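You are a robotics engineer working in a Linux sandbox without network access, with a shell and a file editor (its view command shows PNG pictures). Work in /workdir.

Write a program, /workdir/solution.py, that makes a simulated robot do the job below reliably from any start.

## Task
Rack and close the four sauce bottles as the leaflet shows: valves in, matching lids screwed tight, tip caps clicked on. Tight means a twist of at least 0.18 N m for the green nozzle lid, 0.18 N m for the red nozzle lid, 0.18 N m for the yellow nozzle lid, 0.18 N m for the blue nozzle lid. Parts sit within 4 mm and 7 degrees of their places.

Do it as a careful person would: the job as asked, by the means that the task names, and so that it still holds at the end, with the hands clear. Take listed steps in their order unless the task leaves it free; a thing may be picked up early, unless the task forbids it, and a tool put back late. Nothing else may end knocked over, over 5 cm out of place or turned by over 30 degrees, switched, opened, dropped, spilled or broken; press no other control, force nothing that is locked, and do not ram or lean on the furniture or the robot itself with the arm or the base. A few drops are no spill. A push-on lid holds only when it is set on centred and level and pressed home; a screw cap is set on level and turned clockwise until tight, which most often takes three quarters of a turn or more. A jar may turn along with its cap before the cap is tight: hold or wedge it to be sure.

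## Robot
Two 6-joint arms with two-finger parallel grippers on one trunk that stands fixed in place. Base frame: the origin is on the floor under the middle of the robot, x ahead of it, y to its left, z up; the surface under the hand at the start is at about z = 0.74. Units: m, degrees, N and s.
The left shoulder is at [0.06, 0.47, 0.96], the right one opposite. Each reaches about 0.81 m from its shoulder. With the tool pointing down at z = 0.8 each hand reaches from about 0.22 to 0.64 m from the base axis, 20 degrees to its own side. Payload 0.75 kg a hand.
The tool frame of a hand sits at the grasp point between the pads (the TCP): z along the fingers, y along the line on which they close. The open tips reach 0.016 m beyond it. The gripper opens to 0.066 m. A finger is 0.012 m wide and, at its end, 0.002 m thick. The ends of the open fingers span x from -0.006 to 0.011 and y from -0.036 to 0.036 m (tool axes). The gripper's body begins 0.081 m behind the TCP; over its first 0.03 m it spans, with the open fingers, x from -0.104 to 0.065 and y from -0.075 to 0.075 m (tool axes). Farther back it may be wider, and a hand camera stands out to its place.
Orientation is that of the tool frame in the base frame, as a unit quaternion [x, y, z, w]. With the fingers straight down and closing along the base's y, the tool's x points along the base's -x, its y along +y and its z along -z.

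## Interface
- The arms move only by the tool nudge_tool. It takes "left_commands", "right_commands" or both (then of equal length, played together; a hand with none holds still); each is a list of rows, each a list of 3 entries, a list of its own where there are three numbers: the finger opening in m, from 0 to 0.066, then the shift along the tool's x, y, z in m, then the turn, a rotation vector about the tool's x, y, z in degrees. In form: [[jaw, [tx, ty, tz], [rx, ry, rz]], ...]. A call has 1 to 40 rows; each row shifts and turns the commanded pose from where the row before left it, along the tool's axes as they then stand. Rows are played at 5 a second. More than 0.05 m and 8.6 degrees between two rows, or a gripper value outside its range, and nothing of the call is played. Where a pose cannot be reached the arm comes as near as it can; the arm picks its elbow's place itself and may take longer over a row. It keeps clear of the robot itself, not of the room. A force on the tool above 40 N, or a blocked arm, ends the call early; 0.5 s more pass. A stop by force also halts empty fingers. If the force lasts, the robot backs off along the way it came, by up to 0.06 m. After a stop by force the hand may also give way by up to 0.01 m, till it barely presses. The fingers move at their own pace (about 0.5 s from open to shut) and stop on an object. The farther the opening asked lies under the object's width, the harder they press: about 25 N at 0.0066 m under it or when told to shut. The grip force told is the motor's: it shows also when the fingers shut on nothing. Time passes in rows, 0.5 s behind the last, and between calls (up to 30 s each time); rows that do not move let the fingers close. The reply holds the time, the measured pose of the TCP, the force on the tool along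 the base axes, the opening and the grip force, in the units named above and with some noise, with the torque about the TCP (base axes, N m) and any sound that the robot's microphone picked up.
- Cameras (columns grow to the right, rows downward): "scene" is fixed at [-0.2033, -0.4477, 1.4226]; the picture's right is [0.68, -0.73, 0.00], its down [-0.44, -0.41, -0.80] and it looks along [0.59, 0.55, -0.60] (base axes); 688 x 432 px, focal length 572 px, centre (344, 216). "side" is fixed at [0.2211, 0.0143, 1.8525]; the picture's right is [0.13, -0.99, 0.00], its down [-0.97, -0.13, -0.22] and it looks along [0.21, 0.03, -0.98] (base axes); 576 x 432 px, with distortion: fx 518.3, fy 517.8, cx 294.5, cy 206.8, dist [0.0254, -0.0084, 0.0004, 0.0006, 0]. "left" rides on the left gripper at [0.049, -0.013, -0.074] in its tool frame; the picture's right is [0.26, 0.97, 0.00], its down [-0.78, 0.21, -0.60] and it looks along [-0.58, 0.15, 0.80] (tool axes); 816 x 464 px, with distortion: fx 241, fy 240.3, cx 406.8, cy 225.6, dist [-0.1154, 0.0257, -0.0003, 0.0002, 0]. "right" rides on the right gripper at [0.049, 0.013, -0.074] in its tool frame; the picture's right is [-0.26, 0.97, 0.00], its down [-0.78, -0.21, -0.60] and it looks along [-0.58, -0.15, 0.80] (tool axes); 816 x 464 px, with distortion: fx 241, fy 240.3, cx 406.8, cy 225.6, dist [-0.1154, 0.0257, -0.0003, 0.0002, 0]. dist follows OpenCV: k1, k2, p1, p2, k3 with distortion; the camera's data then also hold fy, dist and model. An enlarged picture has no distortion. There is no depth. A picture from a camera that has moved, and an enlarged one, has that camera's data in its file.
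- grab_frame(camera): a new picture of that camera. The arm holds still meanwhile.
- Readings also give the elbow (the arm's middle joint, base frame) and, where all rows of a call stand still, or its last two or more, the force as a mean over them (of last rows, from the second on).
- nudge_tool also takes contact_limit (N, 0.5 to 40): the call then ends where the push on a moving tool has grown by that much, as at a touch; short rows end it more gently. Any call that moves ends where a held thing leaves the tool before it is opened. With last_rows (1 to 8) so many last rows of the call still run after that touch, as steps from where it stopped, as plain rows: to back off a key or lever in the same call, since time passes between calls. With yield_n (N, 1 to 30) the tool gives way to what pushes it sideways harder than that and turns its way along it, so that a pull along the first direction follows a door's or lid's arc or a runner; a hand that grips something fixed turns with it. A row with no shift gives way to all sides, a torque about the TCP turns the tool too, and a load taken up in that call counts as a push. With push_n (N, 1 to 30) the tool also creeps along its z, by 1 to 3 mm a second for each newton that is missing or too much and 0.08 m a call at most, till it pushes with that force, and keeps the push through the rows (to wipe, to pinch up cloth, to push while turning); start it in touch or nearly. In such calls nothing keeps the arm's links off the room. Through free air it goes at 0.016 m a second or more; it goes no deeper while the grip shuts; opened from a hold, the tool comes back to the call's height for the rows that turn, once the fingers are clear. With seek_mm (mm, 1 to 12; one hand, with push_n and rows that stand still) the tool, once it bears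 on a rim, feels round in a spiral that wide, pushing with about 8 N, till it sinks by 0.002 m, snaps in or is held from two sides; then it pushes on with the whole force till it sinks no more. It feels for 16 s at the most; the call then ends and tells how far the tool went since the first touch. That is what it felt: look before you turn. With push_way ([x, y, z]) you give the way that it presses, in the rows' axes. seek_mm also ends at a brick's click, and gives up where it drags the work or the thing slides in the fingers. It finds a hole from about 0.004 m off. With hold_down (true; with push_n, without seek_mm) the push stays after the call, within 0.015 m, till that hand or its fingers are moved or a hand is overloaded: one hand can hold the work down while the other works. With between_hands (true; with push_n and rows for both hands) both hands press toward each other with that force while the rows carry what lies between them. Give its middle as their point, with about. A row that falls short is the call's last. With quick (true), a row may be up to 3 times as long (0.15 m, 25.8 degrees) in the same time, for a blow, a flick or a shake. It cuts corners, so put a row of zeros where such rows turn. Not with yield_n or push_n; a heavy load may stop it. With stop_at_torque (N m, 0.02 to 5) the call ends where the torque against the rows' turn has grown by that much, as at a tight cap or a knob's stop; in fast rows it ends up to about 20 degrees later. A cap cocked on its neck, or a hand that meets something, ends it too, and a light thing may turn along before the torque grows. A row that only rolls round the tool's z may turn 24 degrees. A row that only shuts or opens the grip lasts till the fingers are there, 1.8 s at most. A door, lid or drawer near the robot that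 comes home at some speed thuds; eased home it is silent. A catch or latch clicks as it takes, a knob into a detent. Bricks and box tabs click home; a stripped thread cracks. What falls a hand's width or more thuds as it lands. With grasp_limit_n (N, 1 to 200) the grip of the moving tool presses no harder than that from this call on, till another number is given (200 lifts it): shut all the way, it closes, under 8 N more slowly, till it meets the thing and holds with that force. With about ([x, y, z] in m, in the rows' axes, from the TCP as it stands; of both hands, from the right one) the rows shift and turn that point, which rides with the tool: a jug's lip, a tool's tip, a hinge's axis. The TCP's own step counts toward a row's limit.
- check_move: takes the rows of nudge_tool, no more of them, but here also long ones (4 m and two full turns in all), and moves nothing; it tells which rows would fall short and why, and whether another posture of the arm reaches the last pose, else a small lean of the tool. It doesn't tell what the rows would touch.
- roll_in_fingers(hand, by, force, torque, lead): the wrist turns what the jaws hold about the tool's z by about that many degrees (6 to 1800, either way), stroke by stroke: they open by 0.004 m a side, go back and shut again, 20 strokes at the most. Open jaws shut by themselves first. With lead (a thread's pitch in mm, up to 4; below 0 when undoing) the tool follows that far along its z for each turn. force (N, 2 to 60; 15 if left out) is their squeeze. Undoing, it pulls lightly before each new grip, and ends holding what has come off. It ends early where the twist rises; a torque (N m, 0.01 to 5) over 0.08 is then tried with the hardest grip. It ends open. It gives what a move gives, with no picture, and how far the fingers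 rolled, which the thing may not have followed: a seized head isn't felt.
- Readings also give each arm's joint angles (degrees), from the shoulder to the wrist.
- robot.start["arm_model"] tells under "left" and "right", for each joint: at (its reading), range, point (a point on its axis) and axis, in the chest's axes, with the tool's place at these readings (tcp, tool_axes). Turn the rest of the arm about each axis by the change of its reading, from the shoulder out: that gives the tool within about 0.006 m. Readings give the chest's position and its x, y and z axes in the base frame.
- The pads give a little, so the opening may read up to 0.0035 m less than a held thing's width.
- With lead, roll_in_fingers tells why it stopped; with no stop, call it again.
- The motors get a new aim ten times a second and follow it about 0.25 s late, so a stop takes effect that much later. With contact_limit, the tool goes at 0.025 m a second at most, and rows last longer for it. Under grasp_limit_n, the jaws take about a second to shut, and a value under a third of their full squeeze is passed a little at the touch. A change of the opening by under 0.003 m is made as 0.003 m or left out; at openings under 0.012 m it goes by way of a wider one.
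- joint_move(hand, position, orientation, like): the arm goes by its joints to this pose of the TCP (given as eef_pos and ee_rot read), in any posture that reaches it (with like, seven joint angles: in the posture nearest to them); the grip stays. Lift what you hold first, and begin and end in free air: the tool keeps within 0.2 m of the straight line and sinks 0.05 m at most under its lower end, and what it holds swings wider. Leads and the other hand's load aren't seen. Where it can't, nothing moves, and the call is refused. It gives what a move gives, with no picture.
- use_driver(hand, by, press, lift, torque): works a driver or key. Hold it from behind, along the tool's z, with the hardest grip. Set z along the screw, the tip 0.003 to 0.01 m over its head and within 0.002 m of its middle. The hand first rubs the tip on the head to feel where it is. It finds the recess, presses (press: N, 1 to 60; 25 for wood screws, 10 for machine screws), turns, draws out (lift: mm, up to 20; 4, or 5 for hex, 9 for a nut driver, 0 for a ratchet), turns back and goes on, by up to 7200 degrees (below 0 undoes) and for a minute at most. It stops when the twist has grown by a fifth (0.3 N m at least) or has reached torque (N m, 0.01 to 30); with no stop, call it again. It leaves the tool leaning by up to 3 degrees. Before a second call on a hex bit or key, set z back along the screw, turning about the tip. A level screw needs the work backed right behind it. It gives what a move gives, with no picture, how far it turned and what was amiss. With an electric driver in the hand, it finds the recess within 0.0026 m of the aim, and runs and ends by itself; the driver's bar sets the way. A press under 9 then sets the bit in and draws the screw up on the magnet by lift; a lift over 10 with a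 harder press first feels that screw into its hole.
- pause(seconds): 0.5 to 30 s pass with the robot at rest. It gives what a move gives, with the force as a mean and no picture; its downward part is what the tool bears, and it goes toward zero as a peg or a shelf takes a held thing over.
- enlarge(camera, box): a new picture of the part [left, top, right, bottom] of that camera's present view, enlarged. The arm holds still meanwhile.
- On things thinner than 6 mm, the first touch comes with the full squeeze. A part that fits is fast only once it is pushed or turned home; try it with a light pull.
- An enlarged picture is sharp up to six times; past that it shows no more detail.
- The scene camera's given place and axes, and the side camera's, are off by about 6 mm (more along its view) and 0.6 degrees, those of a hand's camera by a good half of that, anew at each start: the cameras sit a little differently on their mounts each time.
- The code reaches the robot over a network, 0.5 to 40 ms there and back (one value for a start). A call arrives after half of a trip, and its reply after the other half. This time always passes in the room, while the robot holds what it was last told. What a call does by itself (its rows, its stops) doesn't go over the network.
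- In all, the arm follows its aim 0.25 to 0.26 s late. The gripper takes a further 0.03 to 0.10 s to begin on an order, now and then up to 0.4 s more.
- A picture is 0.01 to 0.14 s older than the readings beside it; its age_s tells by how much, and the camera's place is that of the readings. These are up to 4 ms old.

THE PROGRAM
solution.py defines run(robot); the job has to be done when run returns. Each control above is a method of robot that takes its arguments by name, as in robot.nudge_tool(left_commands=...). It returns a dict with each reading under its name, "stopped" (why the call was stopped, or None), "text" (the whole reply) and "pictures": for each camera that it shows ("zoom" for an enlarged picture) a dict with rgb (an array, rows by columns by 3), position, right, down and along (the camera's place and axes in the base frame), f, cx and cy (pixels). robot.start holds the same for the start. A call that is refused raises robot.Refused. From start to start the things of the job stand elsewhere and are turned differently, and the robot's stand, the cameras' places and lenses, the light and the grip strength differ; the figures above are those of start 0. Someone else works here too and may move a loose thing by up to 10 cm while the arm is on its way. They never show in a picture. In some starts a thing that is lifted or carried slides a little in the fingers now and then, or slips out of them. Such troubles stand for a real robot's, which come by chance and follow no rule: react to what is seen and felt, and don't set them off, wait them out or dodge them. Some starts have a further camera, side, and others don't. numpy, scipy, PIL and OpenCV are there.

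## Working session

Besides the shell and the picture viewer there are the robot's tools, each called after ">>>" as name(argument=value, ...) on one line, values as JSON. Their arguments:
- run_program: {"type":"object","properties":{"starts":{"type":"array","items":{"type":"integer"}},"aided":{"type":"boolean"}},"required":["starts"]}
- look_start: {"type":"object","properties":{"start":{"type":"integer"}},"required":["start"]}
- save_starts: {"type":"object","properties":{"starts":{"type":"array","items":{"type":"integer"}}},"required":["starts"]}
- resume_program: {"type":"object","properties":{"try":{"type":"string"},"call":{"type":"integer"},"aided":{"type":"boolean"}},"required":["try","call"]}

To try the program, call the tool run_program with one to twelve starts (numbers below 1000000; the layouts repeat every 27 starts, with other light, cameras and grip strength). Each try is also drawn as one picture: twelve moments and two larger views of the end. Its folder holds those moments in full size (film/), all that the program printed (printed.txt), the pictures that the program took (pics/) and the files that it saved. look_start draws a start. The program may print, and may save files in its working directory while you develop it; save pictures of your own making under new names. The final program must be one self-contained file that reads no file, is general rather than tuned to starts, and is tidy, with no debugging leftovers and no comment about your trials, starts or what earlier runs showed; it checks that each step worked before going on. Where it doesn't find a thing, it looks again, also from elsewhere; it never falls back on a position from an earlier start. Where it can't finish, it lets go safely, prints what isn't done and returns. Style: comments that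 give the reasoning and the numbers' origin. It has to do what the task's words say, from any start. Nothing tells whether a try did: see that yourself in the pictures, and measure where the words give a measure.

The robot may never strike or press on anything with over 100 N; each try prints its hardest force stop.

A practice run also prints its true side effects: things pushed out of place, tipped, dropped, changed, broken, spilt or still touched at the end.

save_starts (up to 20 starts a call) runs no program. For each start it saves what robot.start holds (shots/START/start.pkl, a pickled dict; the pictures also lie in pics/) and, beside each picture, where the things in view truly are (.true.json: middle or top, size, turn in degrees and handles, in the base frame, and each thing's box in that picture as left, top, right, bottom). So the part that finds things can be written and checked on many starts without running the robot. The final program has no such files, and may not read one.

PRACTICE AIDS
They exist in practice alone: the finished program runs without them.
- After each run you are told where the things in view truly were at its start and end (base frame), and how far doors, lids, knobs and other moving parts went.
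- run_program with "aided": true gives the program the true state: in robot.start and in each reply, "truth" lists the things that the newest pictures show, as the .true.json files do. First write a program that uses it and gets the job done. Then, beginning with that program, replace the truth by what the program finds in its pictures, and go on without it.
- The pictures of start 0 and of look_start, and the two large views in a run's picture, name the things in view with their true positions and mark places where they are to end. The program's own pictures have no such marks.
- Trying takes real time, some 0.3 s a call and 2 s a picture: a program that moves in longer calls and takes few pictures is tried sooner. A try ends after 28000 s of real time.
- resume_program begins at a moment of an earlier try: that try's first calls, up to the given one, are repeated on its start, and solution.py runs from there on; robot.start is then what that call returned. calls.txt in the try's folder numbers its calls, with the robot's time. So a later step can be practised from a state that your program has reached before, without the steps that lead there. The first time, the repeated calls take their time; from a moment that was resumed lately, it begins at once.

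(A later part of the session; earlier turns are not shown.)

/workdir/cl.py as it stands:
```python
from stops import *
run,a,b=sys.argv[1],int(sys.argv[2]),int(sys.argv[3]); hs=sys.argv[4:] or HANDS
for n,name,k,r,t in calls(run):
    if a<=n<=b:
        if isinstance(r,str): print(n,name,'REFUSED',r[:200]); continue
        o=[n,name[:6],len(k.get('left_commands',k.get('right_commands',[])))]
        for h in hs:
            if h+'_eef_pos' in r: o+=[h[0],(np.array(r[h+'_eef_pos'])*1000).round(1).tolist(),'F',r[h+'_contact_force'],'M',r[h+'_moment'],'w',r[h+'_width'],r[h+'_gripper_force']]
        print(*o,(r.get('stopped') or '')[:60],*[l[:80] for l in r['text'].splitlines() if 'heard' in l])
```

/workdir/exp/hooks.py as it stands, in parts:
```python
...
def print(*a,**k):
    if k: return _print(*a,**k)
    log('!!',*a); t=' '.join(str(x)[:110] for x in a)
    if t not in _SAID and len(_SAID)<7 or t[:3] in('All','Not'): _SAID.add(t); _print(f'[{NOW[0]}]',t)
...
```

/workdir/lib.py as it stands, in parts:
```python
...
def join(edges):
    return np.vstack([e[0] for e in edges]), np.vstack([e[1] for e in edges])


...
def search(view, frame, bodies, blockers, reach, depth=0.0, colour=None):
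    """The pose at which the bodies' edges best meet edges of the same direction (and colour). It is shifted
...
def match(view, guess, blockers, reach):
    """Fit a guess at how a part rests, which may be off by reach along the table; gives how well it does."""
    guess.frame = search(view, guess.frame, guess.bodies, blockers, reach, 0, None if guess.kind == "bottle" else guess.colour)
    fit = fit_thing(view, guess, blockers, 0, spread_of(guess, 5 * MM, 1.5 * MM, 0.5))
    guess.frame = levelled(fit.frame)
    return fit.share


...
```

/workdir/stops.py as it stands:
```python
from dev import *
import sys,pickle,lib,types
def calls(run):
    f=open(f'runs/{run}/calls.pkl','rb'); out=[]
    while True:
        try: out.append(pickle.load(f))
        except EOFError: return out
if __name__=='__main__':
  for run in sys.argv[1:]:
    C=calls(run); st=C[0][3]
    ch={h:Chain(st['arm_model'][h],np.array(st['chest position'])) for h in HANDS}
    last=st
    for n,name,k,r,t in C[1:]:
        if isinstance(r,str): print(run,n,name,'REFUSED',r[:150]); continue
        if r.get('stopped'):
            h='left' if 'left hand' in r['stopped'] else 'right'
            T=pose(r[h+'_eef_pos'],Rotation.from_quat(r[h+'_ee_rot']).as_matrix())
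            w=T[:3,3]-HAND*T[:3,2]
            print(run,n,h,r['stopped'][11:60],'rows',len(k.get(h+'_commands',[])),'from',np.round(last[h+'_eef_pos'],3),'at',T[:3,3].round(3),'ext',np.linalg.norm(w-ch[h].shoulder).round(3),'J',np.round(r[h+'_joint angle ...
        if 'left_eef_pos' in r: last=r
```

View /workdir/v/a.png

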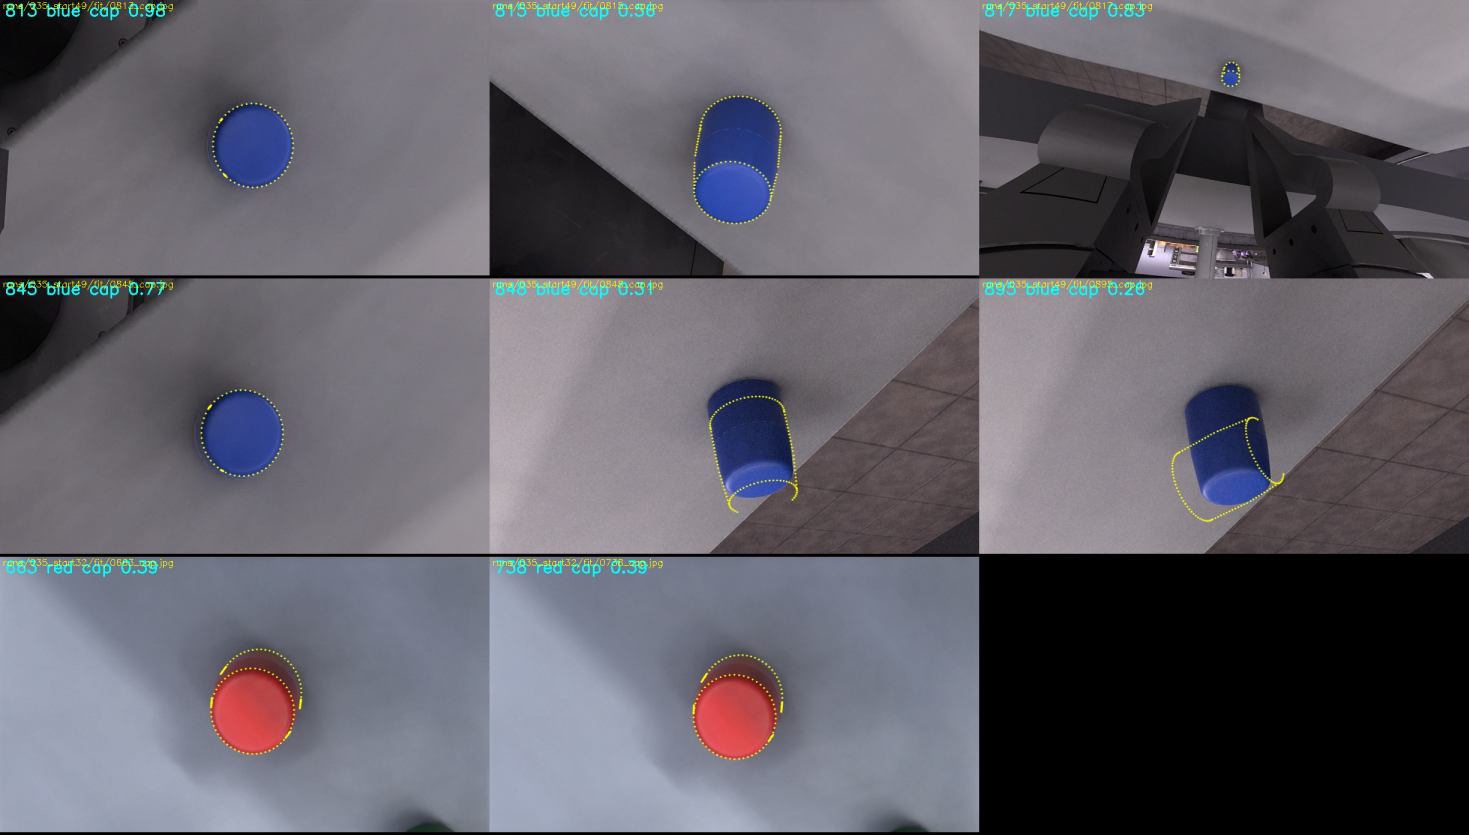

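```bash
cd /workdir && python3 - <<'E'
import re,glob,numpy as np,collections
Z=collections.defaultdict(list)
for f in sorted(glob.glob('runs/03[1-5]_*/dev.txt')):
    for l in open(f):
        m=re.search(r'stands (.*?) \[(.*)\]',l)
        if m:
            p=[float(x) for x in m.group(2).split(',')]
            if p[2]<770 and not (m.group(1).endswith('bottle') and 745<p[2]): Z[m.group(1).split()[-1]].append((p[2]-740,f[5:16],l.split()[0]))
for k,v in Z.items():
    z=np.array([a[0] for a in v]); print(k,len(z),np.percentile(z,[0,1,5,50,95,99,100]).round(1), sorted(v)[:4], sorted(v)[-3:])
E
grep -c EXAMINE runs/03*/dev.txt; grep -h "examined\|EXAMINE" runs/034*/dev.txt runs/033*/dev.txt runs/035*/dev.txt | head -90
```

```text
bottle 165 [-2.1 -1.9 -1.1  0.2  1.4  2.   2.5] [(-2.1000000000000227, '035_start49', '[144]'), (-1.8999999999999773, '035_start30', '[148]'), (-1.8999999999999773, '035_start49', '[146]'), (-1.6000000000000227, '035_start30', '[146]')] [(1.8999999999999773, '034_start24', '[243]'), (2.2999999999999545, '033_start3/', '[147]'), (2.5, '033_start3/', '[145]')]
valve 131 [-1.9 -1.7 -0.8  0.5  2.2  2.6  3. ] [(-1.8999999999999773, '033_start11', '[199]'), (-1.8999999999999773, '033_start11', '[201]'), (-1.1000000000000227, '035_start30', '[200]'), (-1.0, '035_start27', '[239]')] [(2.5, '034_start24', '[67]'), (2.7000000000000455, '033_start3/', '[216]'), (3.0, '033_start3/', '[263]')]
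lid 138 [-3.1 -2.2 -1.   0.6  3.1  3.5  3.8] [(-3.1000000000000227, '035_start47', '[335]'), (-2.3999999999999773, '035_start47', '[337]'), (-1.8999999999999773, '035_start47', '[474]'), (-1.5, '033_start11', '[293]')] [(3.3999999999999773, '033_start3/', '[943]'), (3.5, '033_start3/', '[758]'), (3.7999999999999545, '033_start3/', '[845]')]
cap 130 [-18.5 -17.5  -8.5  -0.4   1.9   2.6   3.2] [(-18.5, '035_start49', '[950]'), (-17.600000000000023, '035_start49', '[865]'), (-17.100000000000023, '035_start49', '[943]'), (-10.100000000000023, '035_start49', '[897]')] [(2.5, '033_start3/', '[1039]'), (2.7000000000000455, '035_start49', '[762]'), (3.2000000000000455, '034_start24', '[661]')]
runs/030_start1/dev.txt:0
runs/031_start10/dev.txt:0
runs/031_start12/dev.txt:0
runs/031_start14/dev.txt:0
runs/031_start15/dev.txt:0
runs/031_start2/dev.txt:0
runs/031_start20/dev.txt:0
runs/031_start22/dev.txt:0
runs/031_start4/dev.txt:0
runs/031_start5/dev.txt:0
runs/031_start7/dev.txt:0
runs/031_start9/dev.txt:0
runs/032_start12/dev.txt:0
runs/032_start4/dev.txt:0
runs/032_start7/dev.txt:0
runs/032_start9/dev.txt:0
runs/033_start11/dev.txt:0
runs/033_start17/dev.txt:0
runs/033_start20/dev.txt:1
runs/033_start3/dev.txt:10
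runs/034_start11/dev.txt:11
runs/034_start18/dev.txt:13
runs/034_start2/dev.txt:10
runs/034_start24/dev.txt:16
runs/035_start27/dev.txt:1
runs/035_start30/dev.txt:0
runs/035_start32/dev.txt:2
runs/035_start43/dev.txt:3
runs/035_start47/dev.txt:2
runs/035_start49/dev.txt:3
[117] EXAMINE valve [361.4, -46.2, 740.0] [144, 180]
[122]   examined True 0 [360.0, -47.2, 740.6] 0
[160] EXAMINE yellow cap [426.4, -156.2, 740.0] [90, 180]
[165]   examined True 90 [427.5, -159.8, 741.7] -17
[181] EXAMINE yellow cap [400.8, -143.4, 740.0] [90, 180]
[186]   examined True 0 [401.8, -144.5, 741.1] 0
[223] EXAMINE blue lid [463.9, -221.2, 740.0] [90, 122]
[228]   examined True 0 [466.0, -223.6, 740.9] 0
[301] EXAMINE valve [406.4, 71.3, 740.0] [144, 180]
[307]   examined True 0 [402.8, 70.0, 740.1] 0
[345] EXAMINE red lid [321.4, 226.3, 740.0] [90, 122]
[350]   examined True 122 [314.8, 240.1, 739.5] 97
[365] EXAMINE red lid [391.3, 147.8, 740.0] [90, 122]
[369]   examined False 0 [380.7, 139.4, 766.0] 40
[392] EXAMINE red lid [443.9, 146.3, 740.0] [90, 122]
[397]   examined True 122 [443.0, 159.5, 739.6] 99
[410] EXAMINE red lid [430.1, 188.7, 740.0] [90, 122]
[415]   examined True 0 [426.7, 185.7, 739.8] 0
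[456] EXAMINE yellow cap [423.9, 101.3, 740.0] [90, 180]
[462]   examined True 90 [420.5, 99.4, 741.3] -158
[493] EXAMINE yellow cap [352.1, 86.6, 740.0] [90, 180]
[500]   examined True 0 [349.9, 89.5, 742.5] 0
[104] EXAMINE valve [384.7, 81.6, 740.0] [144, 180]
[111]   examined True 180 [383.2, 78.2, 741.1] 0
[124] EXAMINE valve [361.7, 112.2, 740.0] [144, 180]
[130]   examined True 144 [363.5, 108.6, 741.0] -85
[143] EXAMINE valve [388.4, 87.7, 740.0] [144, 180]
[149]   examined True 0 [382.4, 85.8, 741.0] 0
[187] EXAMINE yellow cap [439.7, -83.4, 740.0] [90, 180]
[194]   examined True 90 [439.9, -81.4, 743.2] -108
[251] EXAMINE blue lid [304.7, -78.4, 740.0] [90, 122]
[258]   examined True 0 [303.7, -72.3, 740.7] 0
[316] EXAMINE blue bottle [599.7, 421.6, 740.0] [90]
[321]   examined True 90 [588.1, 406.9, 740.3] 59
[353] EXAMINE blue bottle [594.7, 414.1, 740.0] [90]
[358]   examined True 90 [587.1, 397.5, 738.9] 56
[373] EXAMINE blue bottle [373.0, -6.3, 740.0] [90]
[379]   examined True 0 [374.7, -1.8, 741.3] 0
[429] EXAMINE valve [379.7, 114.1, 740.0] [144, 180]
[435]   examined False 0 [337.6, 141.7, 881.4] 31
[435] EXAMINE valve [387.2, 74.1, 740.0] [144, 180]
[441]   examined True 0 [384.6, 80.6, 741.1] 0
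[497] EXAMINE blue lid [317.2, -20.9, 740.0] [90, 122]
[504]   examined True 122 [315.7, -34.5, 741.4] -101
[536] EXAMINE blue lid [360.3, 180.1, 740.0] [90, 122]
[541]   examined True 122 [364.1, 171.4, 740.7] -86
[556] EXAMINE blue lid [354.5, 169.1, 740.0] [90, 122]
[561]   examined True 0 [335.5, 181.2, 741.5] 0
[121] EXAMINE valve [376.3, 47.4, 740.0] [144, 180]
[128]   examined True 0 [373.6, 46.7, 740.5] 0
[165] EXAMINE green cap [301.3, 99.9, 740.0] [90, 180]
[172]   examined True 180 [299.1, 96.4, 740.7] 0
[189] EXAMINE green cap [303.2, 94.0, 740.0] [90, 180]
[195]   examined True 90 [297.7, 91.9, 741.4] -157
[210] EXAMINE green cap [279.8, 63.3, 740.0] [90, 180]
[215]   examined True 0 [283.0, 66.4, 740.5] 0
[252] EXAMINE blue lid [288.8, -67.6, 740.0] [90, 122]
[259]   examined True 0 [284.6, -63.2, 740.4] 0
[332] EXAMINE valve [383.8, -32.6, 740.0] [144, 180]
[339]   examined True 0 [385.9, -29.5, 740.3] 0
[375] EXAMINE blue lid [386.3, 132.4, 740.0] [90, 122]
[382]   examined True 0 [390.2, 132.9, 739.9] 0
[420] EXAMINE red cap [243.8, -27.6, 740.0] [90, 180]
[427]   examined True 180 [242.4, -28.9, 741.5] 0
[443] EXAMINE red cap [345.1, 29.4, 740.0] [90, 180]
[450]   examined True 90 [348.5, 33.1, 741.0] 43
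[464] EXAMINE red cap [348.3, 32.0, 740.0] [90, 180]
[471]   examined True 0 [346.9, 31.4, 740.3] 0
[100] EXAMINE valve [421.8, 49.6, 740.0] [144, 180]
[107]   examined True 0 [425.0, 48.5, 741.1] 0
[233] EXAMINE yellow lid [381.8, 134.6, 740.0] [90, 122]
[240]   examined True 0 [384.2, 138.5, 742.0] 0
[276] EXAMINE yellow bottle [374.3, -85.4, 740.0] [90]
[283]   examined True 90 [362.7, -51.8, 741.1] 99
[301] EXAMINE yellow bottle [366.8, -52.9, 740.0] [90]
[308]   examined True 0 [366.4, -51.5, 741.5] 0
[346] EXAMINE valve [366.8, -192.9, 740.0] [144, 180]
[351]   examined True 144 [369.6, -193.5, 741.2] 35
[365] EXAMINE valve [303.8, -151.8, 740.0] [144, 180]
[372]   examined True 144 [307.5, -152.2, 741.2] -6
[411] EXAMINE valve [306.8, -152.9, 740.0] [144, 180]
[418]   examined True 144 [309.8, -153.5, 741.1] -5
[453] EXAMINE valve [306.8, -155.4, 740.0] [144, 180]
[459]   examined True 144 [309.1, -155.7, 740.8] -20
[517] EXAMINE valve [301.8, -160.4, 740.0] [144, 180]
[523]   examined True 144 [304.7, -161.3, 739.8] 21
[523] EXAMINE red lid [286.8, -67.9, 740.0] [90, 122]
[529]   examined True 122 [270.7, -71.8, 740.6] -175
[545] EXAMINE valve [303.8, -151.8, 740.0] [144, 180]
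[552]   examined True 144 [305.1, -154.8, 741.3] -5
```

```bash
cd /workdir && python3 - <<'E'
import re,glob,numpy as np,collections
for f in sorted(glob.glob('runs/03[3-5]_*/dev.txt')):
    cur=None
    for l in open(f):
        if 'EXAMINE' in l: cur=collections.defaultdict(dict); head=l.strip()
        m=re.match(r'\[(\d+)\]\s+match (\d+) (\S+) \[(.*)\] (\S+) (\d+)',l)
        if m and cur is not None:
            n,a=int(m.group(1)),int(m.group(2)); z=float(m.group(4).split(',')[2])-740; s=float(m.group(5))
            if s>cur[n].get(a,(-1,))[0]: cur[n][a]=(s,round(z))
        if 'examined' in l:
            print(f[5:16],head.split('[')[1][:-1],' '.join(head.split()[2:4])[:12],'|',' | '.join(' '.join(f'{a}:{s:.2f}({z})' for a,(s,z) in v.items()) for v in cur.values()),'=>',*l.split()[2:4]); cur=None
E
```

```text
033_start20 80] EXAMINE green cap green cap | 90:0.75(0) 0:0.71(-2) => True 90
033_start3/ 407] EXAMINE yellow lid yellow lid | 0:0.47(3) 122:0.30(-15) => True 0
033_start3/ 449] EXAMINE yellow lid yellow lid | 0:0.47(3) 122:0.31(-17) => True 0
033_start3/ 493] EXAMINE yellow lid yellow lid | 0:0.47(3) 122:0.30(-14) => True 0
033_start3/ 707] EXAMINE yellow lid yellow lid | 0:0.50(2) 122:0.39(-17) => True 0
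033_start3/ 753] EXAMINE yellow lid yellow lid | 0:0.51(2) 122:0.36(-17) => True 0
033_start3/ 797] EXAMINE yellow lid yellow lid | 0:0.50(3) 122:0.40(-18) => True 0
033_start3/ 840] EXAMINE yellow lid yellow lid | 0:0.51(3) 122:0.35(-16) => True 0
033_start3/ 883] EXAMINE yellow lid yellow lid | 0:0.41(3) 122:0.31(-15) => False 0
033_start3/ 937] EXAMINE yellow lid yellow lid | 0:0.45(3) 122:0.29(4) 90:0.19(2) => True 0
033_start3/ 980] EXAMINE yellow lid yellow lid | 0:0.52(2) 122:0.40(-18) => True 0
034_start11 117] EXAMINE valve valve [361.4 | 0:0.78(1) 144:0.50(-4) 180:0.61(-1) | 0:0.84(1) 144:0.26(-4) 180:0.54(-2) => True 0
034_start11 160] EXAMINE yellow cap yellow cap | 0:0.26(-9) 90:0.56(2) 180:0.25(0) | 0:0.18(-11) 90:0.68(2) 180:0.19(-3) => True 90
034_start11 181] EXAMINE yellow cap yellow cap | 0:0.71(3) 90:0.27(4) 180:0.48(-1) | 0:0.48(1) 90:0.26(7) 180:0.49(-1) => True 0
034_start11 223] EXAMINE blue lid blue lid | 0:0.72(0) 90:0.29(-8) 122:0.42(-12) | 0:0.70(1) 90:0.21(1) 122:0.27(-5) => True 0
034_start11 301] EXAMINE valve valve [406.4 | 0:0.81(0) 144:0.30(3) 180:0.56(-2) | 0:0.86(0) 144:0.25(2) 180:0.54(-2) => True 0
034_start11 345] EXAMINE red lid red lid | 0:0.24(-1) 90:0.34(4) 122:0.75(0) | 0:0.27(1) 90:0.24(4) 122:0.75(0) => True 122
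034_start11 365] EXAMINE red lid red lid | 0:0.18(5) 90:0.31(-2) 122:0.27(-5) => False 0
034_start11 392] EXAMINE red lid red lid | 0:0.22(5) 90:0.30(8) 122:0.67(1) | 0:0.17(4) 90:0.27(5) 122:0.66(0) => True 122
034_start11 410] EXAMINE red lid red lid | 0:0.63(0) 90:0.24(-2) 122:0.47(-19) | 0:0.86(0) 90:0.26(-5) 122:0.35(-13) => True 0
034_start11 456] EXAMINE yellow cap yellow cap | 0:0.20(10) 90:0.65(2) 180:0.29(1) | 0:0.22(12) 90:0.73(1) 180:0.20(1) => True 90
034_start11 493] EXAMINE yellow cap yellow cap | 0:0.55(2) 90:0.38(-6) 180:0.49(0) | 0:0.75(2) 90:0.31(2) 180:0.50(-1) => True 0
034_start18 104] EXAMINE valve valve [384.7 | 0:0.48(3) 144:0.35(-2) 180:0.66(1) | 0:0.52(3) 144:0.29(-5) 180:0.65(1) => True 180
034_start18 124] EXAMINE valve valve [361.7 | 0:0.31(-6) 144:0.56(1) 180:0.28(0) | 0:0.15(-4) 144:0.65(1) 180:0.16(0) => True 144
034_start18 143] EXAMINE valve valve [388.4 | 0:0.76(1) 144:0.25(-2) 180:0.56(-1) | 0:0.80(1) 144:0.25(-2) 180:0.58(-1) => True 0
034_start18 187] EXAMINE yellow cap yellow cap | 0:0.26(-1) 90:0.67(2) 180:0.29(13) | 0:0.14(1) 90:0.64(3) 180:0.22(14) => True 90
034_start18 251] EXAMINE blue lid blue lid | 0:0.70(1) 90:0.30(-14) 122:0.54(-16) | 0:0.66(1) 90:0.19(-8) 122:0.25(-14) => True 0
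034_start18 316] EXAMINE blue bottle blue bottle | 0:0.20(-1) 90:0.67(0) | 0:0.22(-2) 90:0.73(0) => True 90
034_start18 353] EXAMINE blue bottle blue bottle | 0:0.18(2) 90:0.67(0) | 0:0.18(0) 90:0.64(-1) => True 90
034_start18 373] EXAMINE blue bottle blue bottle | 0:0.77(1) 90:0.29(-5) | 0:0.77(1) 90:0.20(-5) => True 0
034_start18 429] EXAMINE valve valve [379.7 | 0:0.34(-5) 144:0.50(4) 180:0.23(12) | 0:0.18(-7) 144:0.29(7) 180:0.23(12) => False 0
034_start18 435] EXAMINE valve valve [387.2 | 0:0.80(1) 144:0.43(0) 180:0.45(-1) | 0:0.77(1) 144:0.18(2) 180:0.32(-3) => True 0
034_start18 497] EXAMINE blue lid blue lid | 0:0.30(4) 90:0.35(-6) 122:0.69(1) | 0:0.18(2) 90:0.24(-6) 122:0.57(1) => True 122
034_start18 536] EXAMINE blue lid blue lid | 0:0.33(-3) 90:0.30(0) 122:0.71(0) | 0:0.23(-3) 90:0.24(-2) 122:0.73(1) => True 122
034_start18 556] EXAMINE blue lid blue lid | 0:0.64(1) 90:0.25(2) 122:0.51(-20) | 0:0.63(2) 90:0.20(-14) 122:0.23(-17) => True 0
034_start2/ 121] EXAMINE valve valve [376.3 | 0:0.83(1) 144:0.25(-10) 180:0.55(-2) | 0:0.77(0) 144:0.37(-5) 180:0.59(-2) => True 0
034_start2/ 165] EXAMINE green cap green cap | 0:0.47(6) 90:0.32(4) 180:0.60(1) | 0:0.52(0) 90:0.26(-8) 180:0.71(1) => True 180
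034_start2/ 189] EXAMINE green cap green cap | 0:0.20(-1) 90:0.60(0) 180:0.25(-4) | 0:0.28(-1) 90:0.59(1) 180:0.22(-5) => True 90
034_start2/ 210] EXAMINE green cap green cap | 0:0.47(0) 90:0.28(-6) 180:0.40(-3) | 0:0.63(0) 90:0.27(-7) 180:0.35(-1) => True 0
034_start2/ 252] EXAMINE blue lid blue lid | 0:0.64(0) 90:0.30(-16) 122:0.36(-16) | 0:0.64(0) 90:0.22(-20) 122:0.30(-18) => True 0
034_start2/ 332] EXAMINE valve valve [383.8 | 0:0.74(0) 144:0.26(3) 180:0.55(-2) | 0:0.75(0) 144:0.32(4) 180:0.52(-2) => True 0
034_start2/ 375] EXAMINE blue lid blue lid | 0:0.76(0) 90:0.29(-13) 122:0.43(-11) | 0:0.66(0) 90:0.22(1) 122:0.24(-12) => True 0
034_start2/ 420] EXAMINE red cap red cap | 0:0.54(-1) 90:0.35(-12) 180:0.66(2) | 0:0.48(0) 90:0.23(-14) 180:0.73(2) => True 180
034_start2/ 443] EXAMINE red cap red cap | 0:0.37(1) 90:0.63(0) 180:0.29(-4) | 0:0.25(4) 90:0.34(1) 180:0.25(-9) => True 90
034_start2/ 464] EXAMINE red cap red cap | 0:0.52(2) 90:0.35(-13) 180:0.35(-2) | 0:0.51(0) 90:0.24(-5) 180:0.38(-3) => True 0
034_start24 100] EXAMINE valve valve [421.8 | 0:0.79(0) 144:0.27(2) 180:0.57(-2) | 0:0.68(1) 144:0.21(-1) 180:0.60(-1) => True 0
034_start24 233] EXAMINE yellow lid yellow lid | 0:0.59(0) 90:0.23(-8) 122:0.38(-12) | 0:0.58(2) 90:0.21(0) 122:0.19(-13) => True 0
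034_start24 276] EXAMINE yellow bottle yellow bottl | 0:0.26(0) 90:0.75(0) | 0:0.24(0) 90:0.70(1) => True 90
034_start24 301] EXAMINE yellow bottle yellow bottl | 0:0.69(2) 90:0.34(-4) | 0:0.71(2) 90:0.26(-1) => True 0
034_start24 346] EXAMINE valve valve [366.8 | 0:0.39(3) 144:0.61(1) 180:0.41(1) | 0:0.21(3) 144:0.59(1) 180:0.22(-3) => True 144
034_start24 365] EXAMINE valve valve [303.8 | 0:0.23(-2) 144:0.54(1) 180:0.26(-5) | 0:0.30(-2) 144:0.49(1) 180:0.31(-2) => True 144
034_start24 411] EXAMINE valve valve [306.8 | 0:0.26(-3) 144:0.52(1) 180:0.24(1) | 0:0.22(-2) 144:0.52(2) 180:0.26(1) => True 144
034_start24 453] EXAMINE valve valve [306.8 | 0:0.30(-5) 144:0.51(2) 180:0.30(1) | 0:0.24(-3) 144:0.64(1) 180:0.27(1) => True 144
034_start24 517] EXAMINE valve valve [301.8 | 0:0.48(4) 144:0.55(1) 180:0.49(2) | 0:0.20(1) 144:0.49(0) 180:0.27(0) => True 144
034_start24 523] EXAMINE red lid red lid | 0:0.20(-3) 90:0.31(-5) 122:0.67(0) | 0:0.19(-4) 90:0.20(-7) 122:0.71(1) => True 122
034_start24 545] EXAMINE valve valve [303.8 | 0:0.26(-3) 144:0.51(1) 180:0.24(1) | 0:0.30(-4) 144:0.45(1) 180:0.32(0) => True 144
034_start24 588] EXAMINE valve valve [301.8 | 0:0.30(-5) 144:0.54(1) 180:0.30(0) | 0:0.22(-4) 144:0.66(0) 180:0.27(0) => True 144
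034_start24 630] EXAMINE valve valve [301.8 | 0:0.29(-6) 144:0.50(2) 180:0.30(0) | 0:0.22(-3) 144:0.67(0) 180:0.26(2) => True 144
034_start24 692] EXAMINE valve valve [301.8 | 0:0.29(-4) 144:0.53(1) 180:0.31(0) | 0:0.21(-4) 144:0.65(1) 180:0.28(0) => True 144
034_start24 784] EXAMINE valve valve [301.8 | 0:0.30(-6) 144:0.48(1) 180:0.30(1) | 0:0.21(-3) 144:0.66(1) 180:0.30(2) => True 144
034_start24 876] EXAMINE valve valve [301.8 | 0:0.28(-5) 144:0.53(1) 180:0.28(0) | 0:0.21(-3) 144:0.67(0) 180:0.28(1) => True 144
035_start27 284] EXAMINE valve valve [503.1 | 0:0.74(1) 144:0.34(-2) 180:0.57(-1) | 0:0.79(1) 144:0.28(-4) 180:0.56(-1) => True 0
035_start32 660] EXAMINE red cap red cap | 0:0.39(4) 90:0.26(-4) 180:0.33(-4) => False 0
035_start32 735] EXAMINE red cap red cap | 0:0.39(4) 90:0.26(-7) 180:0.33(-4) => False 0
035_start43 325] EXAMINE red bottle red bottle | 0:0.18(-2) 90:0.71(0) | 0:0.23(-1) 90:0.76(0) => True 90
035_start43 347] EXAMINE red bottle red bottle | 0:0.83(1) 90:0.31(-2) | 0:0.74(0) 90:0.23(-1) => True 0
035_start43 447] EXAMINE valve valve [627.4 | 0:0.82(0) 144:0.30(-3) 180:0.57(-2) | 0:0.82(0) 144:0.26(-2) 180:0.56(-2) => True 0
035_start47 180] EXAMINE yellow bottle yellow bottl | 0:0.24(0) 90:0.94(1) | 0:0.22(2) 90:0.33(0) => True 90
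035_start47 760] EXAMINE blue cap blue cap | 0:0.52(1) 90:0.35(-1) 180:0.34(-2) | 0:0.52(2) 90:0.24(-8) 180:0.35(-1) => True 0
035_start49 810] EXAMINE blue cap blue cap | 0:0.65(4) 90:0.28(-5) 180:0.98(-14) | 0:0.56(1) 90:0.22(-6) 180:0.35(-19) => True 180
035_start49 841] EXAMINE blue cap blue cap | 0:0.64(4) 90:0.28(-4) 180:0.77(-14) | 0:0.31(4) 90:0.23(-6) 180:0.25(-12) => True 180
035_start49 888] EXAMINE blue cap blue cap | 0:0.53(-6) 90:0.25(4) 180:0.72(-14) | 0:0.23(-3) 90:0.26(4) 180:0.24(-13) => True 180
```

```bash
cd /workdir && grep -n "FETCH\|RELOC\|!!\|=====\|STAND\|RECOVER" runs/035_start47/dev.txt | head -50; python3 cl.py 035_start47 150 166; echo; grep -n "FETCH\|RELOC\|!!\|=====\|STAND\|RECOVER" runs/035_start43/dev.txt | head -64
```

```text
17:[46] ===== plate red cpu 16 real 85
18:[46] RELOCATE green cap
19:[46] FETCH green cap [679.8, -138.5, 740.0] angle 0 right tilt 40 40 h 40 -10 room 3.8 to [700.3, -241.7, 752.0]
33:[65] RELOCATE red bottle
34:[65] FETCH red bottle [478.1, 209.6, 740.0] angle 0 left tilt 10 10 h -30 -30 room 15.0 to [480.3, 258.3, 866.0]
50:[80] RELOCATE yellow bottle
51:[80] FETCH yellow bottle [584.8, 237.4, 740.0] angle 0 left tilt 45 45 h 30 -10 room 9.3 to [770.3, 308.3, 866.0]
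79:[124] ===== bottle red cpu 27 real 201
80:[124] FETCH red bottle [481.1, 257.0, 740.0] angle 0 left tilt 40 40 h 30 -40 room 7.7 to [610.0, 24.3, 875.0]
99:[148] ===== bottle yellow cpu 30 real 254
100:[148] RELOCATE yellow bottle
101:[148] FETCH yellow bottle [771.6, 310.0, 739.1] angle 0 left tilt 45 45 h -10 0 room 9.2 to [410.3, -1.7, 866.0]
108:[156] !! a move was stopped: stopped in row 4 (left hand): the force on the tool passed its limit at 40 N (the readings are from after the stop); the commanded pose is now the measured one
109:[156] RECOVER
111:[164] ===== bottle yellow cpu 30 real 281
126:[185] STAND UP yellow bottle 90
127:[185] !! no hand can stand the yellow bottle up
128:[185] RECOVER
130:[190] ===== bottle yellow cpu 35 real 320
131:[190] STAND UP yellow bottle 90
132:[190] !! no hand can stand the yellow bottle up
133:[190] RECOVER
134:[190] ===== bottle green cpu 36 real 321
135:[190] STAND UP yellow bottle 90
136:[190] FETCH green bottle [684.7, 279.6, 740.0] angle 0 left tilt 30 30 h -40 -40 room 14.7 to [609.4, 96.2, 875.0]
155:[214] ===== bottle blue cpu 39 real 361
156:[214] STAND UP yellow bottle 90
157:[214] RELOCATE blue bottle
158:[214] FETCH blue bottle [426.5, 369.6, 740.0] angle 0 left tilt 20 20 h 50 -50 room 14.8 to [410.3, -1.7, 866.0]
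172:[229] FETCH blue bottle [410.0, -3.1, 741.2] angle 0 right tilt 25 25 h 20 30 room 14.1 to [611.3, -119.7, 875.0]
191:[253] ===== bottle yellow cpu 44 real 429
192:[253] STAND UP yellow bottle 90
193:[253] !! no hand can stand the yellow bottle up
194:[253] RECOVER
195:[257] ===== bottle yellow cpu 45 real 437
196:[257] STAND UP yellow bottle 90
197:[257] !! no hand can stand the yellow bottle up
198:[257] RECOVER
199:[257] ===== bottle yellow cpu 47 real 438
200:[257] STAND UP yellow bottle 90
201:[257] !! no hand can stand the yellow bottle up
202:[257] RECOVER
203:[257] ===== bottle yellow cpu 48 real 439
204:[257] STAND UP yellow bottle 90
205:[257] !! no hand can stand the yellow bottle up
206:[257] RECOVER
207:[257] ===== bottle yellow cpu 49 real 441
208:[257] STAND UP yellow bottle 90
209:[257] !! no hand can stand the yellow bottle up
210:[257] RECOVER
150 grab_f 0 
151 nudge_ 6 l [766.5, 300.7, 877.9] F [4.4, 0.1, 2.7] M [-0.01, 0.2, 0.01] w 0.0593 0.1 r [357.7, -423.2, 1091.5] F [1.1, 0.7, -1.0] M [0.01, -0.02, -0.04] w 0.0475 0.1 
152 enlarg 0 
153 nudge_ 3 l [768.1, 300.3, 880.8] F [-16.6, 3.6, 1.3] M [0.07, 0.16, -0.01] w 0.0593 0.0 r [357.7, -423.2, 1091.5] F [1.8, -0.3, 0.0] M [0.01, 0.0, 0.02] w 0.0475 0.0 
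154 nudge_ 3 l [768.0, 300.8, 880.7] F [24.1, -6.1, -3.2] M [0.11, 0.26, 0.04] w 0.0593 0.1 r [357.7, -423.3, 1091.6] F [1.1, -1.1, 0.0] M [0.06, -0.03, 0.02] w 0.0475 0.1 
155 nudge_ 2 l [767.7, 301.0, 880.6] F [22.3, -5.7, -0.5] M [0.02, 0.29, 0.05] w 0.041 33.3 r [357.7, -423.3, 1091.6] F [1.8, 0.2, -0.2] M [0.01, -0.02, -0.01] w 0.0475 0.1 
156 nudge_ 4 l [766.0, 301.3, 888.8] F [-7.1, 1.5, -1.8] M [0.0, -0.25, -0.02] w 0.041 32.7 r [357.7, -423.3, 1091.7] F [1.1, 0.1, 0.7] M [0.02, 0.13, -0.01] w 0.0475 0.2 stopped in row 4 (left hand): the force on the tool passed i
157 joint_ 0 l [765.5, 301.3, 888.3] F [2.4, -0.9, -2.6] M [0.12, 0.23, 0.02] w 0.041 32.9 r [357.7, -423.3, 1091.7] F [0.6, -0.3, 0.8] M [0.02, 0.13, 0.05] w 0.0475 0.1 
158 nudge_ 4 l [767.0, 300.8, 903.2] F [-2.5, 0.4, -7.6] M [-0.02, -0.31, -0.01] w 0.041 33.4 r [357.7, -423.3, 1091.7] F [1.5, -0.3, 1.2] M [0.01, 0.14, 0.02] w 0.0475 0.1 
159 nudge_ 4 l [768.2, 301.1, 920.0] F [9.2, -2.5, -7.1] M [-0.06, 0.15, 0.04] w 0.041 32.8 r [357.7, -423.3, 1091.7] F [0.6, -0.3, 0.8] M [-0.03, 0.18, 0.0] w 0.0475 0.0 
160 nudge_ 5 l [768.4, 300.8, 919.5] F [-1.1, 0.8, -2.2] M [0.03, -0.24, 0.0] w 0.041 33.5 r [357.7, -423.3, 1091.7] F [0.3, -0.2, 0.6] M [0.04, 0.13, 0.0] w 0.0475 0.1 stopped in row 1 (left hand): the force on the tool changed 
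161 joint_ 0 l [768.4, 300.8, 919.6] F [7.3, -1.1, -2.6] M [-0.01, 0.25, 0.03] w 0.041 33.2 r [357.7, -423.3, 1091.7] F [0.1, -0.6, 1.1] M [-0.02, 0.11, -0.02] w 0.0475 0.0 
162 nudge_ 3 l [769.0, 300.7, 922.3] F [-11.9, 3.6, -2.2] M [-0.1, -0.2, -0.04] w 0.0593 0.0 r [357.7, -423.3, 1091.7] F [1.2, -0.2, 1.1] M [-0.02, 0.11, 0.02] w 0.0475 0.0 
163 nudge_ 7 l [768.3, 300.3, 958.6] F [-20.5, 5.1, -2.5] M [-0.04, -0.26, 0.0] w 0.0593 0.1 r [357.7, -423.3, 1091.7] F [1.4, 0.2, 0.6] M [0.01, 0.13, -0.01] w 0.0475 0.0 
164 nudge_ 22 l [365.6, 420.9, 1090.8] F [7.8, -1.9, 3.4] M [-0.04, -0.26, 0.02] w 0.0593 0.1 r [357.7, -423.2, 1091.7] F [1.2, -0.4, 0.3] M [0.01, 0.05, 0.02] w 0.0475 0.2 
165 nudge_ 14 l [481.2, 82.1, 992.4] F [-11.9, 12.6, -4.5] M [-0.11, -0.22, 0.0] w 0.0661 0.0 r [357.7, -423.3, 1091.7] F [-0.1, 0.0, 0.2] M [0.03, 0.04, 0.02] w 0.0475 0.0 
166 grab_f 0 

17:[40] ===== plate red cpu 17 real 97
24:[40] RELOCATE yellow bottle
25:[40] FETCH yellow bottle [686.9, 206.5, 740.0] angle 0 left tilt 55 55 h 20 20 room 12.9 to [742.4, 279.7, 866.0]
53:[79] ===== bottle red cpu 26 real 158
54:[79] FETCH red bottle [395.2, 88.6, 740.0] angle 0 left tilt 40 40 h 10 -40 room 6.2 to [612.5, 15.7, 875.0]
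62:[88] !! the left arm finds no free way to [0.61  0.018 0.953]
63:[88] RECOVER
66:[95] ===== bottle red cpu 27 real 179
71:[112] ===== bottle yellow cpu 28 real 207
72:[112] RELOCATE yellow bottle
73:[112] FETCH yellow bottle [745.5, 279.1, 739.0] angle 0 left tilt 55 55 h -50 0 room 12.5 to [422.4, -0.3, 866.0]
81:[121] !! a move was stopped: stopped in row 20 (left hand): the force on the tool passed its limit at 40 N (the readings are from after the stop); the commanded pose is now the measured one
82:[121] RECOVER
84:[129] ===== bottle yellow cpu 30 real 247
88:[145] RELOCATE yellow bottle
89:[145] FETCH yellow bottle [747.4, 282.2, 740.0] angle 0 left tilt 40 40 h -20 -100 room 9.8 to [422.4, -0.3, 866.0]
102:[161] FETCH yellow bottle [421.8, -0.8, 741.0] angle 0 right tilt 35 35 h 100 40 room 11.3 to [612.3, -56.3, 875.0]
120:[187] ===== bottle green cpu 35 real 350
121:[187] FETCH green bottle [402.1, 354.5, 740.0] angle 0 left tilt 30 30 h 50 -30 room 13.3 to [612.7, 87.7, 875.0]
141:[211] ===== bottle blue cpu 38 real 389
142:[211] RELOCATE blue bottle
143:[211] FETCH blue bottle [558.6, 326.1, 740.0] angle 0 left tilt 10 10 h -20 -50 room 15.0 to [422.4, -0.3, 866.0]
157:[227] FETCH blue bottle [422.2, -1.6, 740.6] angle 0 right tilt 25 25 h 20 30 room 15.0 to [612.1, -128.3, 875.0]
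176:[255] ===== bottle red cpu 42 real 461
177:[255] FETCH red bottle [394.9, 87.2, 740.0] angle 0 left tilt 40 40 h 10 -40 room 4.4 to [612.5, 15.7, 875.0]
185:[265] !! the left arm finds no free way to [0.611 0.017 0.953]
186:[265] RECOVER
189:[272] ===== bottle red cpu 43 real 486
193:[288] FETCH red bottle [397.4, 89.7, 740.0] angle 0 right tilt 50 50 h 10 60 room 4.0 to [612.5, 15.7, 875.0]
201:[301] !! the right arm finds no free way to [0.61  0.01  0.951]
202:[301] RECOVER
205:[309] ===== bottle red cpu 45 real 539
220:[332] STAND UP red bottle 90
221:[332] FETCH red bottle [339.6, 173.8, 739.8] angle 90 left tilt -35 55 h 115 80 room 12.0 to [382.4, 209.7, 795.0]
244:[353] FETCH red bottle [383.2, 211.0, 740.4] angle 0 left tilt 55 55 h 10 -10 room 4.0 to [612.5, 15.7, 875.0]
263:[376] ===== valve red cpu 56 real 638
264:[376] FETCH valve [482.1, 270.2, 740.0] angle 0 left tilt 55 55 h 40 -70 room 11.9 to [614.9, 15.5, 893.9]
282:[401] ===== valve yellow cpu 58 real 678
283:[401] FETCH valve [707.4, -295.9, 740.0] angle 0 right tilt 40 40 h 50 60 room 11.3 to [612.3, -55.6, 893.7]
301:[424] ===== valve green cpu 60 real 714
302:[424] FETCH valve [671.2, 335.5, 740.0] angle 0 left tilt 35 35 h 40 -50 room 14.0 to [614.0, 85.9, 894.1]
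304:[427] !! no longer where it was: valve
305:[427] RECOVER
306:[431] ===== valve green cpu 61 real 725
322:[452] FETCH valve [631.8, 369.5, 740.0] angle 0 left tilt 55 55 h 50 10 room 15.0 to [614.0, 85.9, 894.1]
340:[472] ===== valve blue cpu 67 real 783
341:[472] FETCH valve [427.7, -361.4, 740.0] angle 0 right tilt 30 30 h 110 20 room 14.9 to [611.7, -129.1, 894.7]
359:[496] ===== lid red cpu 69 real 820
360:[496] FETCH red lid [603.0, -328.7, 740.0] angle 0 right tilt 55 55 h 70 20 room 9.6 to [613.4, 16.4, 902.6]
420:[614] ===== lid yellow cpu 78 real 1149
421:[614] FETCH yellow lid [388.7, -278.4, 740.0] angle 0 right tilt 40 40 h 110 20 room 12.8 to [612.4, -55.8, 902.4]
475:[724] ===== lid green cpu 85 real 1506
476:[724] RELOCATE green lid
477:[724] FETCH green lid [523.4, -311.4, 740.0] angle 0 right tilt 5 5 h 20 50 room 13.8 to [412.4, -0.3, 766.0]
490:[741] FETCH green lid [411.8, -1.6, 740.5] angle 0 left tilt 35 35 h -110 -50 room 14.5 to [614.0, 85.3, 902.8]
541:[846] ===== lid blue cpu 95 real 1828
542:[846] FETCH blue lid [607.0, -258.8, 740.0] angle 0 right tilt 30 30 h 80 40 room 15.0 to [611.5, -128.8, 903.4]
590:[941] ===== cap red cpu 101 real 2080
591:[941] FETCH red cap [419.4, -94.8, 740.0] angle 0 right tilt 50 50 h 110 40 room 9.1 to [611.1, 15.7, 925.6]
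610:[970] ===== cap yellow cpu 103 real 2126
611:[970] FETCH yellow cap [712.5, -351.1, 740.0] angle 0 right tilt 50 50 h 50 70 room 11.2 to [613.5, -55.6, 926.0]
631:[995] ===== cap green cpu 105 real 2172
632:[995] RELOCATE green cap
633:[995] FETCH green cap [537.1, -245.3, 740.0] angle 0 right tilt 5 5 h 20 50 room 15.0 to [412.4, -0.3, 752.0]
```

```bash
cd /workdir && cat cl.py stops.py; cat ksim.py
```

```text
from stops import *
run,a,b=sys.argv[1],int(sys.argv[2]),int(sys.argv[3]); hs=sys.argv[4:] or HANDS
for n,name,k,r,t in calls(run):
    if a<=n<=b:
        if isinstance(r,str): print(n,name,'REFUSED',r[:200]); continue
        o=[n,name[:6],len(k.get('left_commands',k.get('right_commands',[])))]
        for h in hs:
            if h+'_eef_pos' in r: o+=[h[0],(np.array(r[h+'_eef_pos'])*1000).round(1).tolist(),'F',r[h+'_contact_force'],'M',r[h+'_moment'],'w',r[h+'_width'],r[h+'_gripper_force']]
        print(*o,(r.get('stopped') or '')[:60],*[l[:80] for l in r['text'].splitlines() if 'heard' in l])
from dev import *
import sys,pickle,lib,types
def calls(run):
    f=open(f'runs/{run}/calls.pkl','rb'); out=[]
    while True:
        try: out.append(pickle.load(f))
        except EOFError: return out
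if __name__=='__main__':
  for run in sys.argv[1:]:
    C=calls(run); st=C[0][3]
    ch={h:Chain(st['arm_model'][h],np.array(st['chest position'])) for h in HANDS}
    last=st
    for n,name,k,r,t in C[1:]:
        if isinstance(r,str): print(run,n,name,'REFUSED',r[:150]); continue
        if r.get('stopped'):
            h='left' if 'left hand' in r['stopped'] else 'right'
            T=pose(r[h+'_eef_pos'],Rotation.from_quat(r[h+'_ee_rot']).as_matrix())
            w=T[:3,3]-HAND*T[:3,2]
            print(run,n,h,r['stopped'][11:60],'rows',len(k.get(h+'_commands',[])),'from',np.round(last[h+'_eef_pos'],3),'at',T[:3,3].round(3),'ext',np.linalg.norm(w-ch[h].shoulder).round(3),'J',np.round(r[h+'_joint angles']).astype(int),'F',r[h+'_contact_force'])
        if 'left_eef_pos' in r: last=r
# kinematic dry run of the job logic with perfect tracking and vision
from dev import *
import sys,time,lib,types,traceback
def world(s,seed=0,shuffle=False):
    rng=np.random.default_rng(1000*seed+s)
    start=pickle.load(open(f'shots/{s%27}/start.pkl','rb'))
    job=Job(types.SimpleNamespace(start=start)); x,y,a=RACKS[s%27]
    job.rack=Thing('rack',level(x,y,yaw=np.radians(a)))
    job.leaflet=Thing('leaflet',job.rack.frame@pickle.load(open('leaflets.pkl','rb'))[s%27])
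    job.furniture=FURNITURE+[(b,pose(job.rack.place*[1,1,0])) for b,_ in NEIGHBOURS]
    job.things=[job.rack]; T=true_things(s)
    for p in job.parts:
        m=[t for t in T if (t.kind,t.colour)==(p.kind,p.colour)]
        if m: T.remove(m[0]); p.frame=m[0].frame; job.things.append(p)
    if abs(yaw_of(job.plate.frame))>1.6: job.plate.frame=job.plate.frame@level(0,0,0,np.pi)
    # leaflet must not stand on parts
    for _ in range(30):
        P=np.vstack([p.corners() for p in job.things]); 
        if LEAFLET.distance(carry(inv(job.leaflet.frame),P)).min()>0.012: break
        job.leaflet.frame=pose((0.005,0,0))@job.leaflet.frame
    job.things.append(job.leaflet)
    places=[p.place.copy() for p in job.things if p.round]
    if shuffle: job.things=[t for t in job.things if not t.round]
    for p in job.lost():
        while True:
            s2=rng.integers(27); c=[t for t in true_things(s2) if t.kind==p.kind]
            q=c[rng.integers(len(c))].place+np.r_[x-RACKS[s2][0],y-RACKS[s2][1],0]+np.r_[rng.normal(0,0.008,2),0]
            if q[0]>0.22 and job.distances(np.array([q+UP*0.005]),[])[0]>p.shape.radius+0.018: break
        p.frame=level(*q); job.things.append(p)
    for a in job.arms: a.aim=a.joints=a.joints_for(job.home(a),a.joints_for(between(a.tool,job.home(a),0.5),a.joints))
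    job.rng=rng
    return job
def dry(job,verbose=False,drop=0.0):
    S=types.SimpleNamespace(calls=0,rows=0,pics=0,moves=[],strokes=[],bad=[],lid=None,turned=collections.Counter(),true={},drops=[],right=[],armed=False,width=0)
    rng=job.rng
    def play(aims,still=1,**k):
        S.calls+=1; n=0
        for i in range(max(map(len,aims.values()))):
            c=max(a.rows_needed(p[i]) if i<len(p) else 1 for a,p in aims.items()); n+=c
            for a,p in aims.items():
                if i<len(p): a.aim=p[i]
        S.rows+=n+still+2.5
        for a,p in aims.items():
            if p: a.joints=a.goal
            if a.jaw: a.width=a.jaw
            elif not a.held and not (S.width==0): a.width=S.width
            a.heard+='snap'; a.moment=np.array([0,0,0.35 if S.lid and S.turned[S.lid]>560 and not a.jaw else 0.08])
    lib.play=play; Arm.anchor=lambda s:None
    def look(self,arm,thing,reach,spread,points=None,view=None,frame=None):
        S.pics+=view is None; self.bodies(); f=thing.frame if frame is None else frame
        if thing.kind=='lid' and thing.on and thing.kind=='lid': f=f.copy(); f[2,3]=thing.on.place[2]+max(0.1205,0.127-S.turned[thing]/90*MM)
        if thing is not arm.held and f[2,3]<TABLE: f=raised(f,TABLE-f[2,3])
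        return Fit(f.copy(),0.8,100)
    Bench.look=look
    def glance(self,arm): S.pics+=1; return 1
    Bench.glance=glance; Bench.survey=lambda s:None
    keep={n:getattr(Job,n) for n in ('fetch','strokes','stroke','grasp','take_plate','seek','examine','travel','unload','screw')}
    def fetch(s,p,m):
        S.moves.append((p.name,m.arm.hand[0],int(round(tilt_of(m.take))),int(round(tilt_of(m.put))),int(p.angle),round(float(m.room)*1000,1))); verbose and print(S.moves[-1],(p.place*1000).round(),(m.put[:3,3]*1000).round()); r=keep['fetch'](s,p,m); S.armed=rng.random()<drop and not S.moves[-1][4]; return r
    def strokes(s,l): r=keep['strokes'](s,l); S.strokes.append((r[0].hand[0],int(r[1]),int(np.ptp(r[2])),int(np.ptp(r[3])))); return r
    def stroke(s,arm,lid,grip,span,*a): S.lid=lid; S.width=width_of(lid); r=keep['stroke'](s,arm,lid,grip,span,*a); S.turned[lid]+=np.ptp(span); return r
    def grasp(s,p,m): S.width=m.width; return keep['grasp'](s,p,m)
    def take_plate(s):
        keep['take_plate'](s)
        for a in s.arms: a.width=TAB
    def travel(s,arm,goal):
        if S.armed and arm.held:
            S.armed=False; p=arm.held; c=between(arm.tool,goal,rng.uniform(0.2,0.6))[:3,3]
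            for k in range(500):
                t=p.at(level(*(c[:2]+rng.normal(0,0.04+k*2e-4,2)),yaw=rng.uniform(0,6.3)),rng.choice(HANDLING[p.kind].rests))
                if t.place[0]>s.rack.place[0]-0.26 and t.place[1]>s.rack.place[1]-0.36 and s.distances(carry(t.placed()[0][1],p.shape.skin),[p]).min()>0.001: break
            S.true[p]=t; S.drops.append((p.name,int(t.angle))); verbose and print('DROP',S.drops[-1],t.place.round(3),round(np.degrees(yaw_of(t.frame)))); arm.width=0; S.width=0
            raise Trouble('slip')
        keep['travel'](s,arm,goal)
    def unload(s,arm):
        p=arm.held
        if holds(arm):
            b=arm.tool@arm.in_hand; how=HANDLING[p.kind]; a=lean(b); mid=carry(b,UP*p.shape.height/2)
            S.true[p]=p.at(level(*mid[:2],yaw=np.arctan2(b[1,2],b[0,2])),0 if a<how.rights+3 else min(how.rests,key=lambda r:abs(r-a)))
        keep['unload'](s,arm)
    def examine(s,p,place,rests):
        n=0
        for m in itertools.islice(s.viewpoints(p,place),4):
            s.park(s.other(m.arm)); m.arm.jaw=OPEN
            with contextlib.suppress(NoWay): s.travel(m.arm,m.take); n+=1
            if n==2: break
        if n<2: S.bad.append(f'{n} viewpoints')
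        p.lay(S.true[p].frame,S.true[p].angle); s.things.append(p); return True
    def seek(s,kind):
        for p in s.lost(): examine(s,p,S.true[p].place,[])
    for n in keep:
        if n in locals(): setattr(Job,n,locals()[n])
    lib.print=lambda *a:(str(a[0])!='slip' and S.bad.append(str(a[0])),verbose and print(*a))
    try: job.work()
    except Exception: S.bad.append(traceback.format_exc()[-900:])
    for n,f in keep.items(): setattr(Job,n,f)
    return S
if __name__=='__main__':
  import os
  seed=int(os.environ.get('SEED',0)); drop=float(os.environ.get('DROP',0)); sh=bool(os.environ.get('SHUF'))
  for s in map(int,sys.argv[1:]):
    job=world(s,seed,sh); t0=time.time(); S=dry(job,len(sys.argv)==2,drop)
    done=sum(job.is_done(k,c) for k in KINDS[1:] for c in COLOURS)
    print(s,(job.rack.place[:2]).round(2),'OK' if done==16 else f'FAIL {done}','cpu',round(time.time()-t0),'calls',S.calls,'s',int(S.rows/5),'moves',len(S.moves),'low',[(m[0],m[5]) for m in S.moves if m[5]<4],'tilt',[m[3] for m in S.moves if 'bottle' in m[0]][-6:],' '.join(f'{a}{b}/{c}/{d}' for a,b,c,d in S.strokes),S.drops or '',[b[-300:] for b in dict.fromkeys(S.bad)][:3] or '',flush=True)
```

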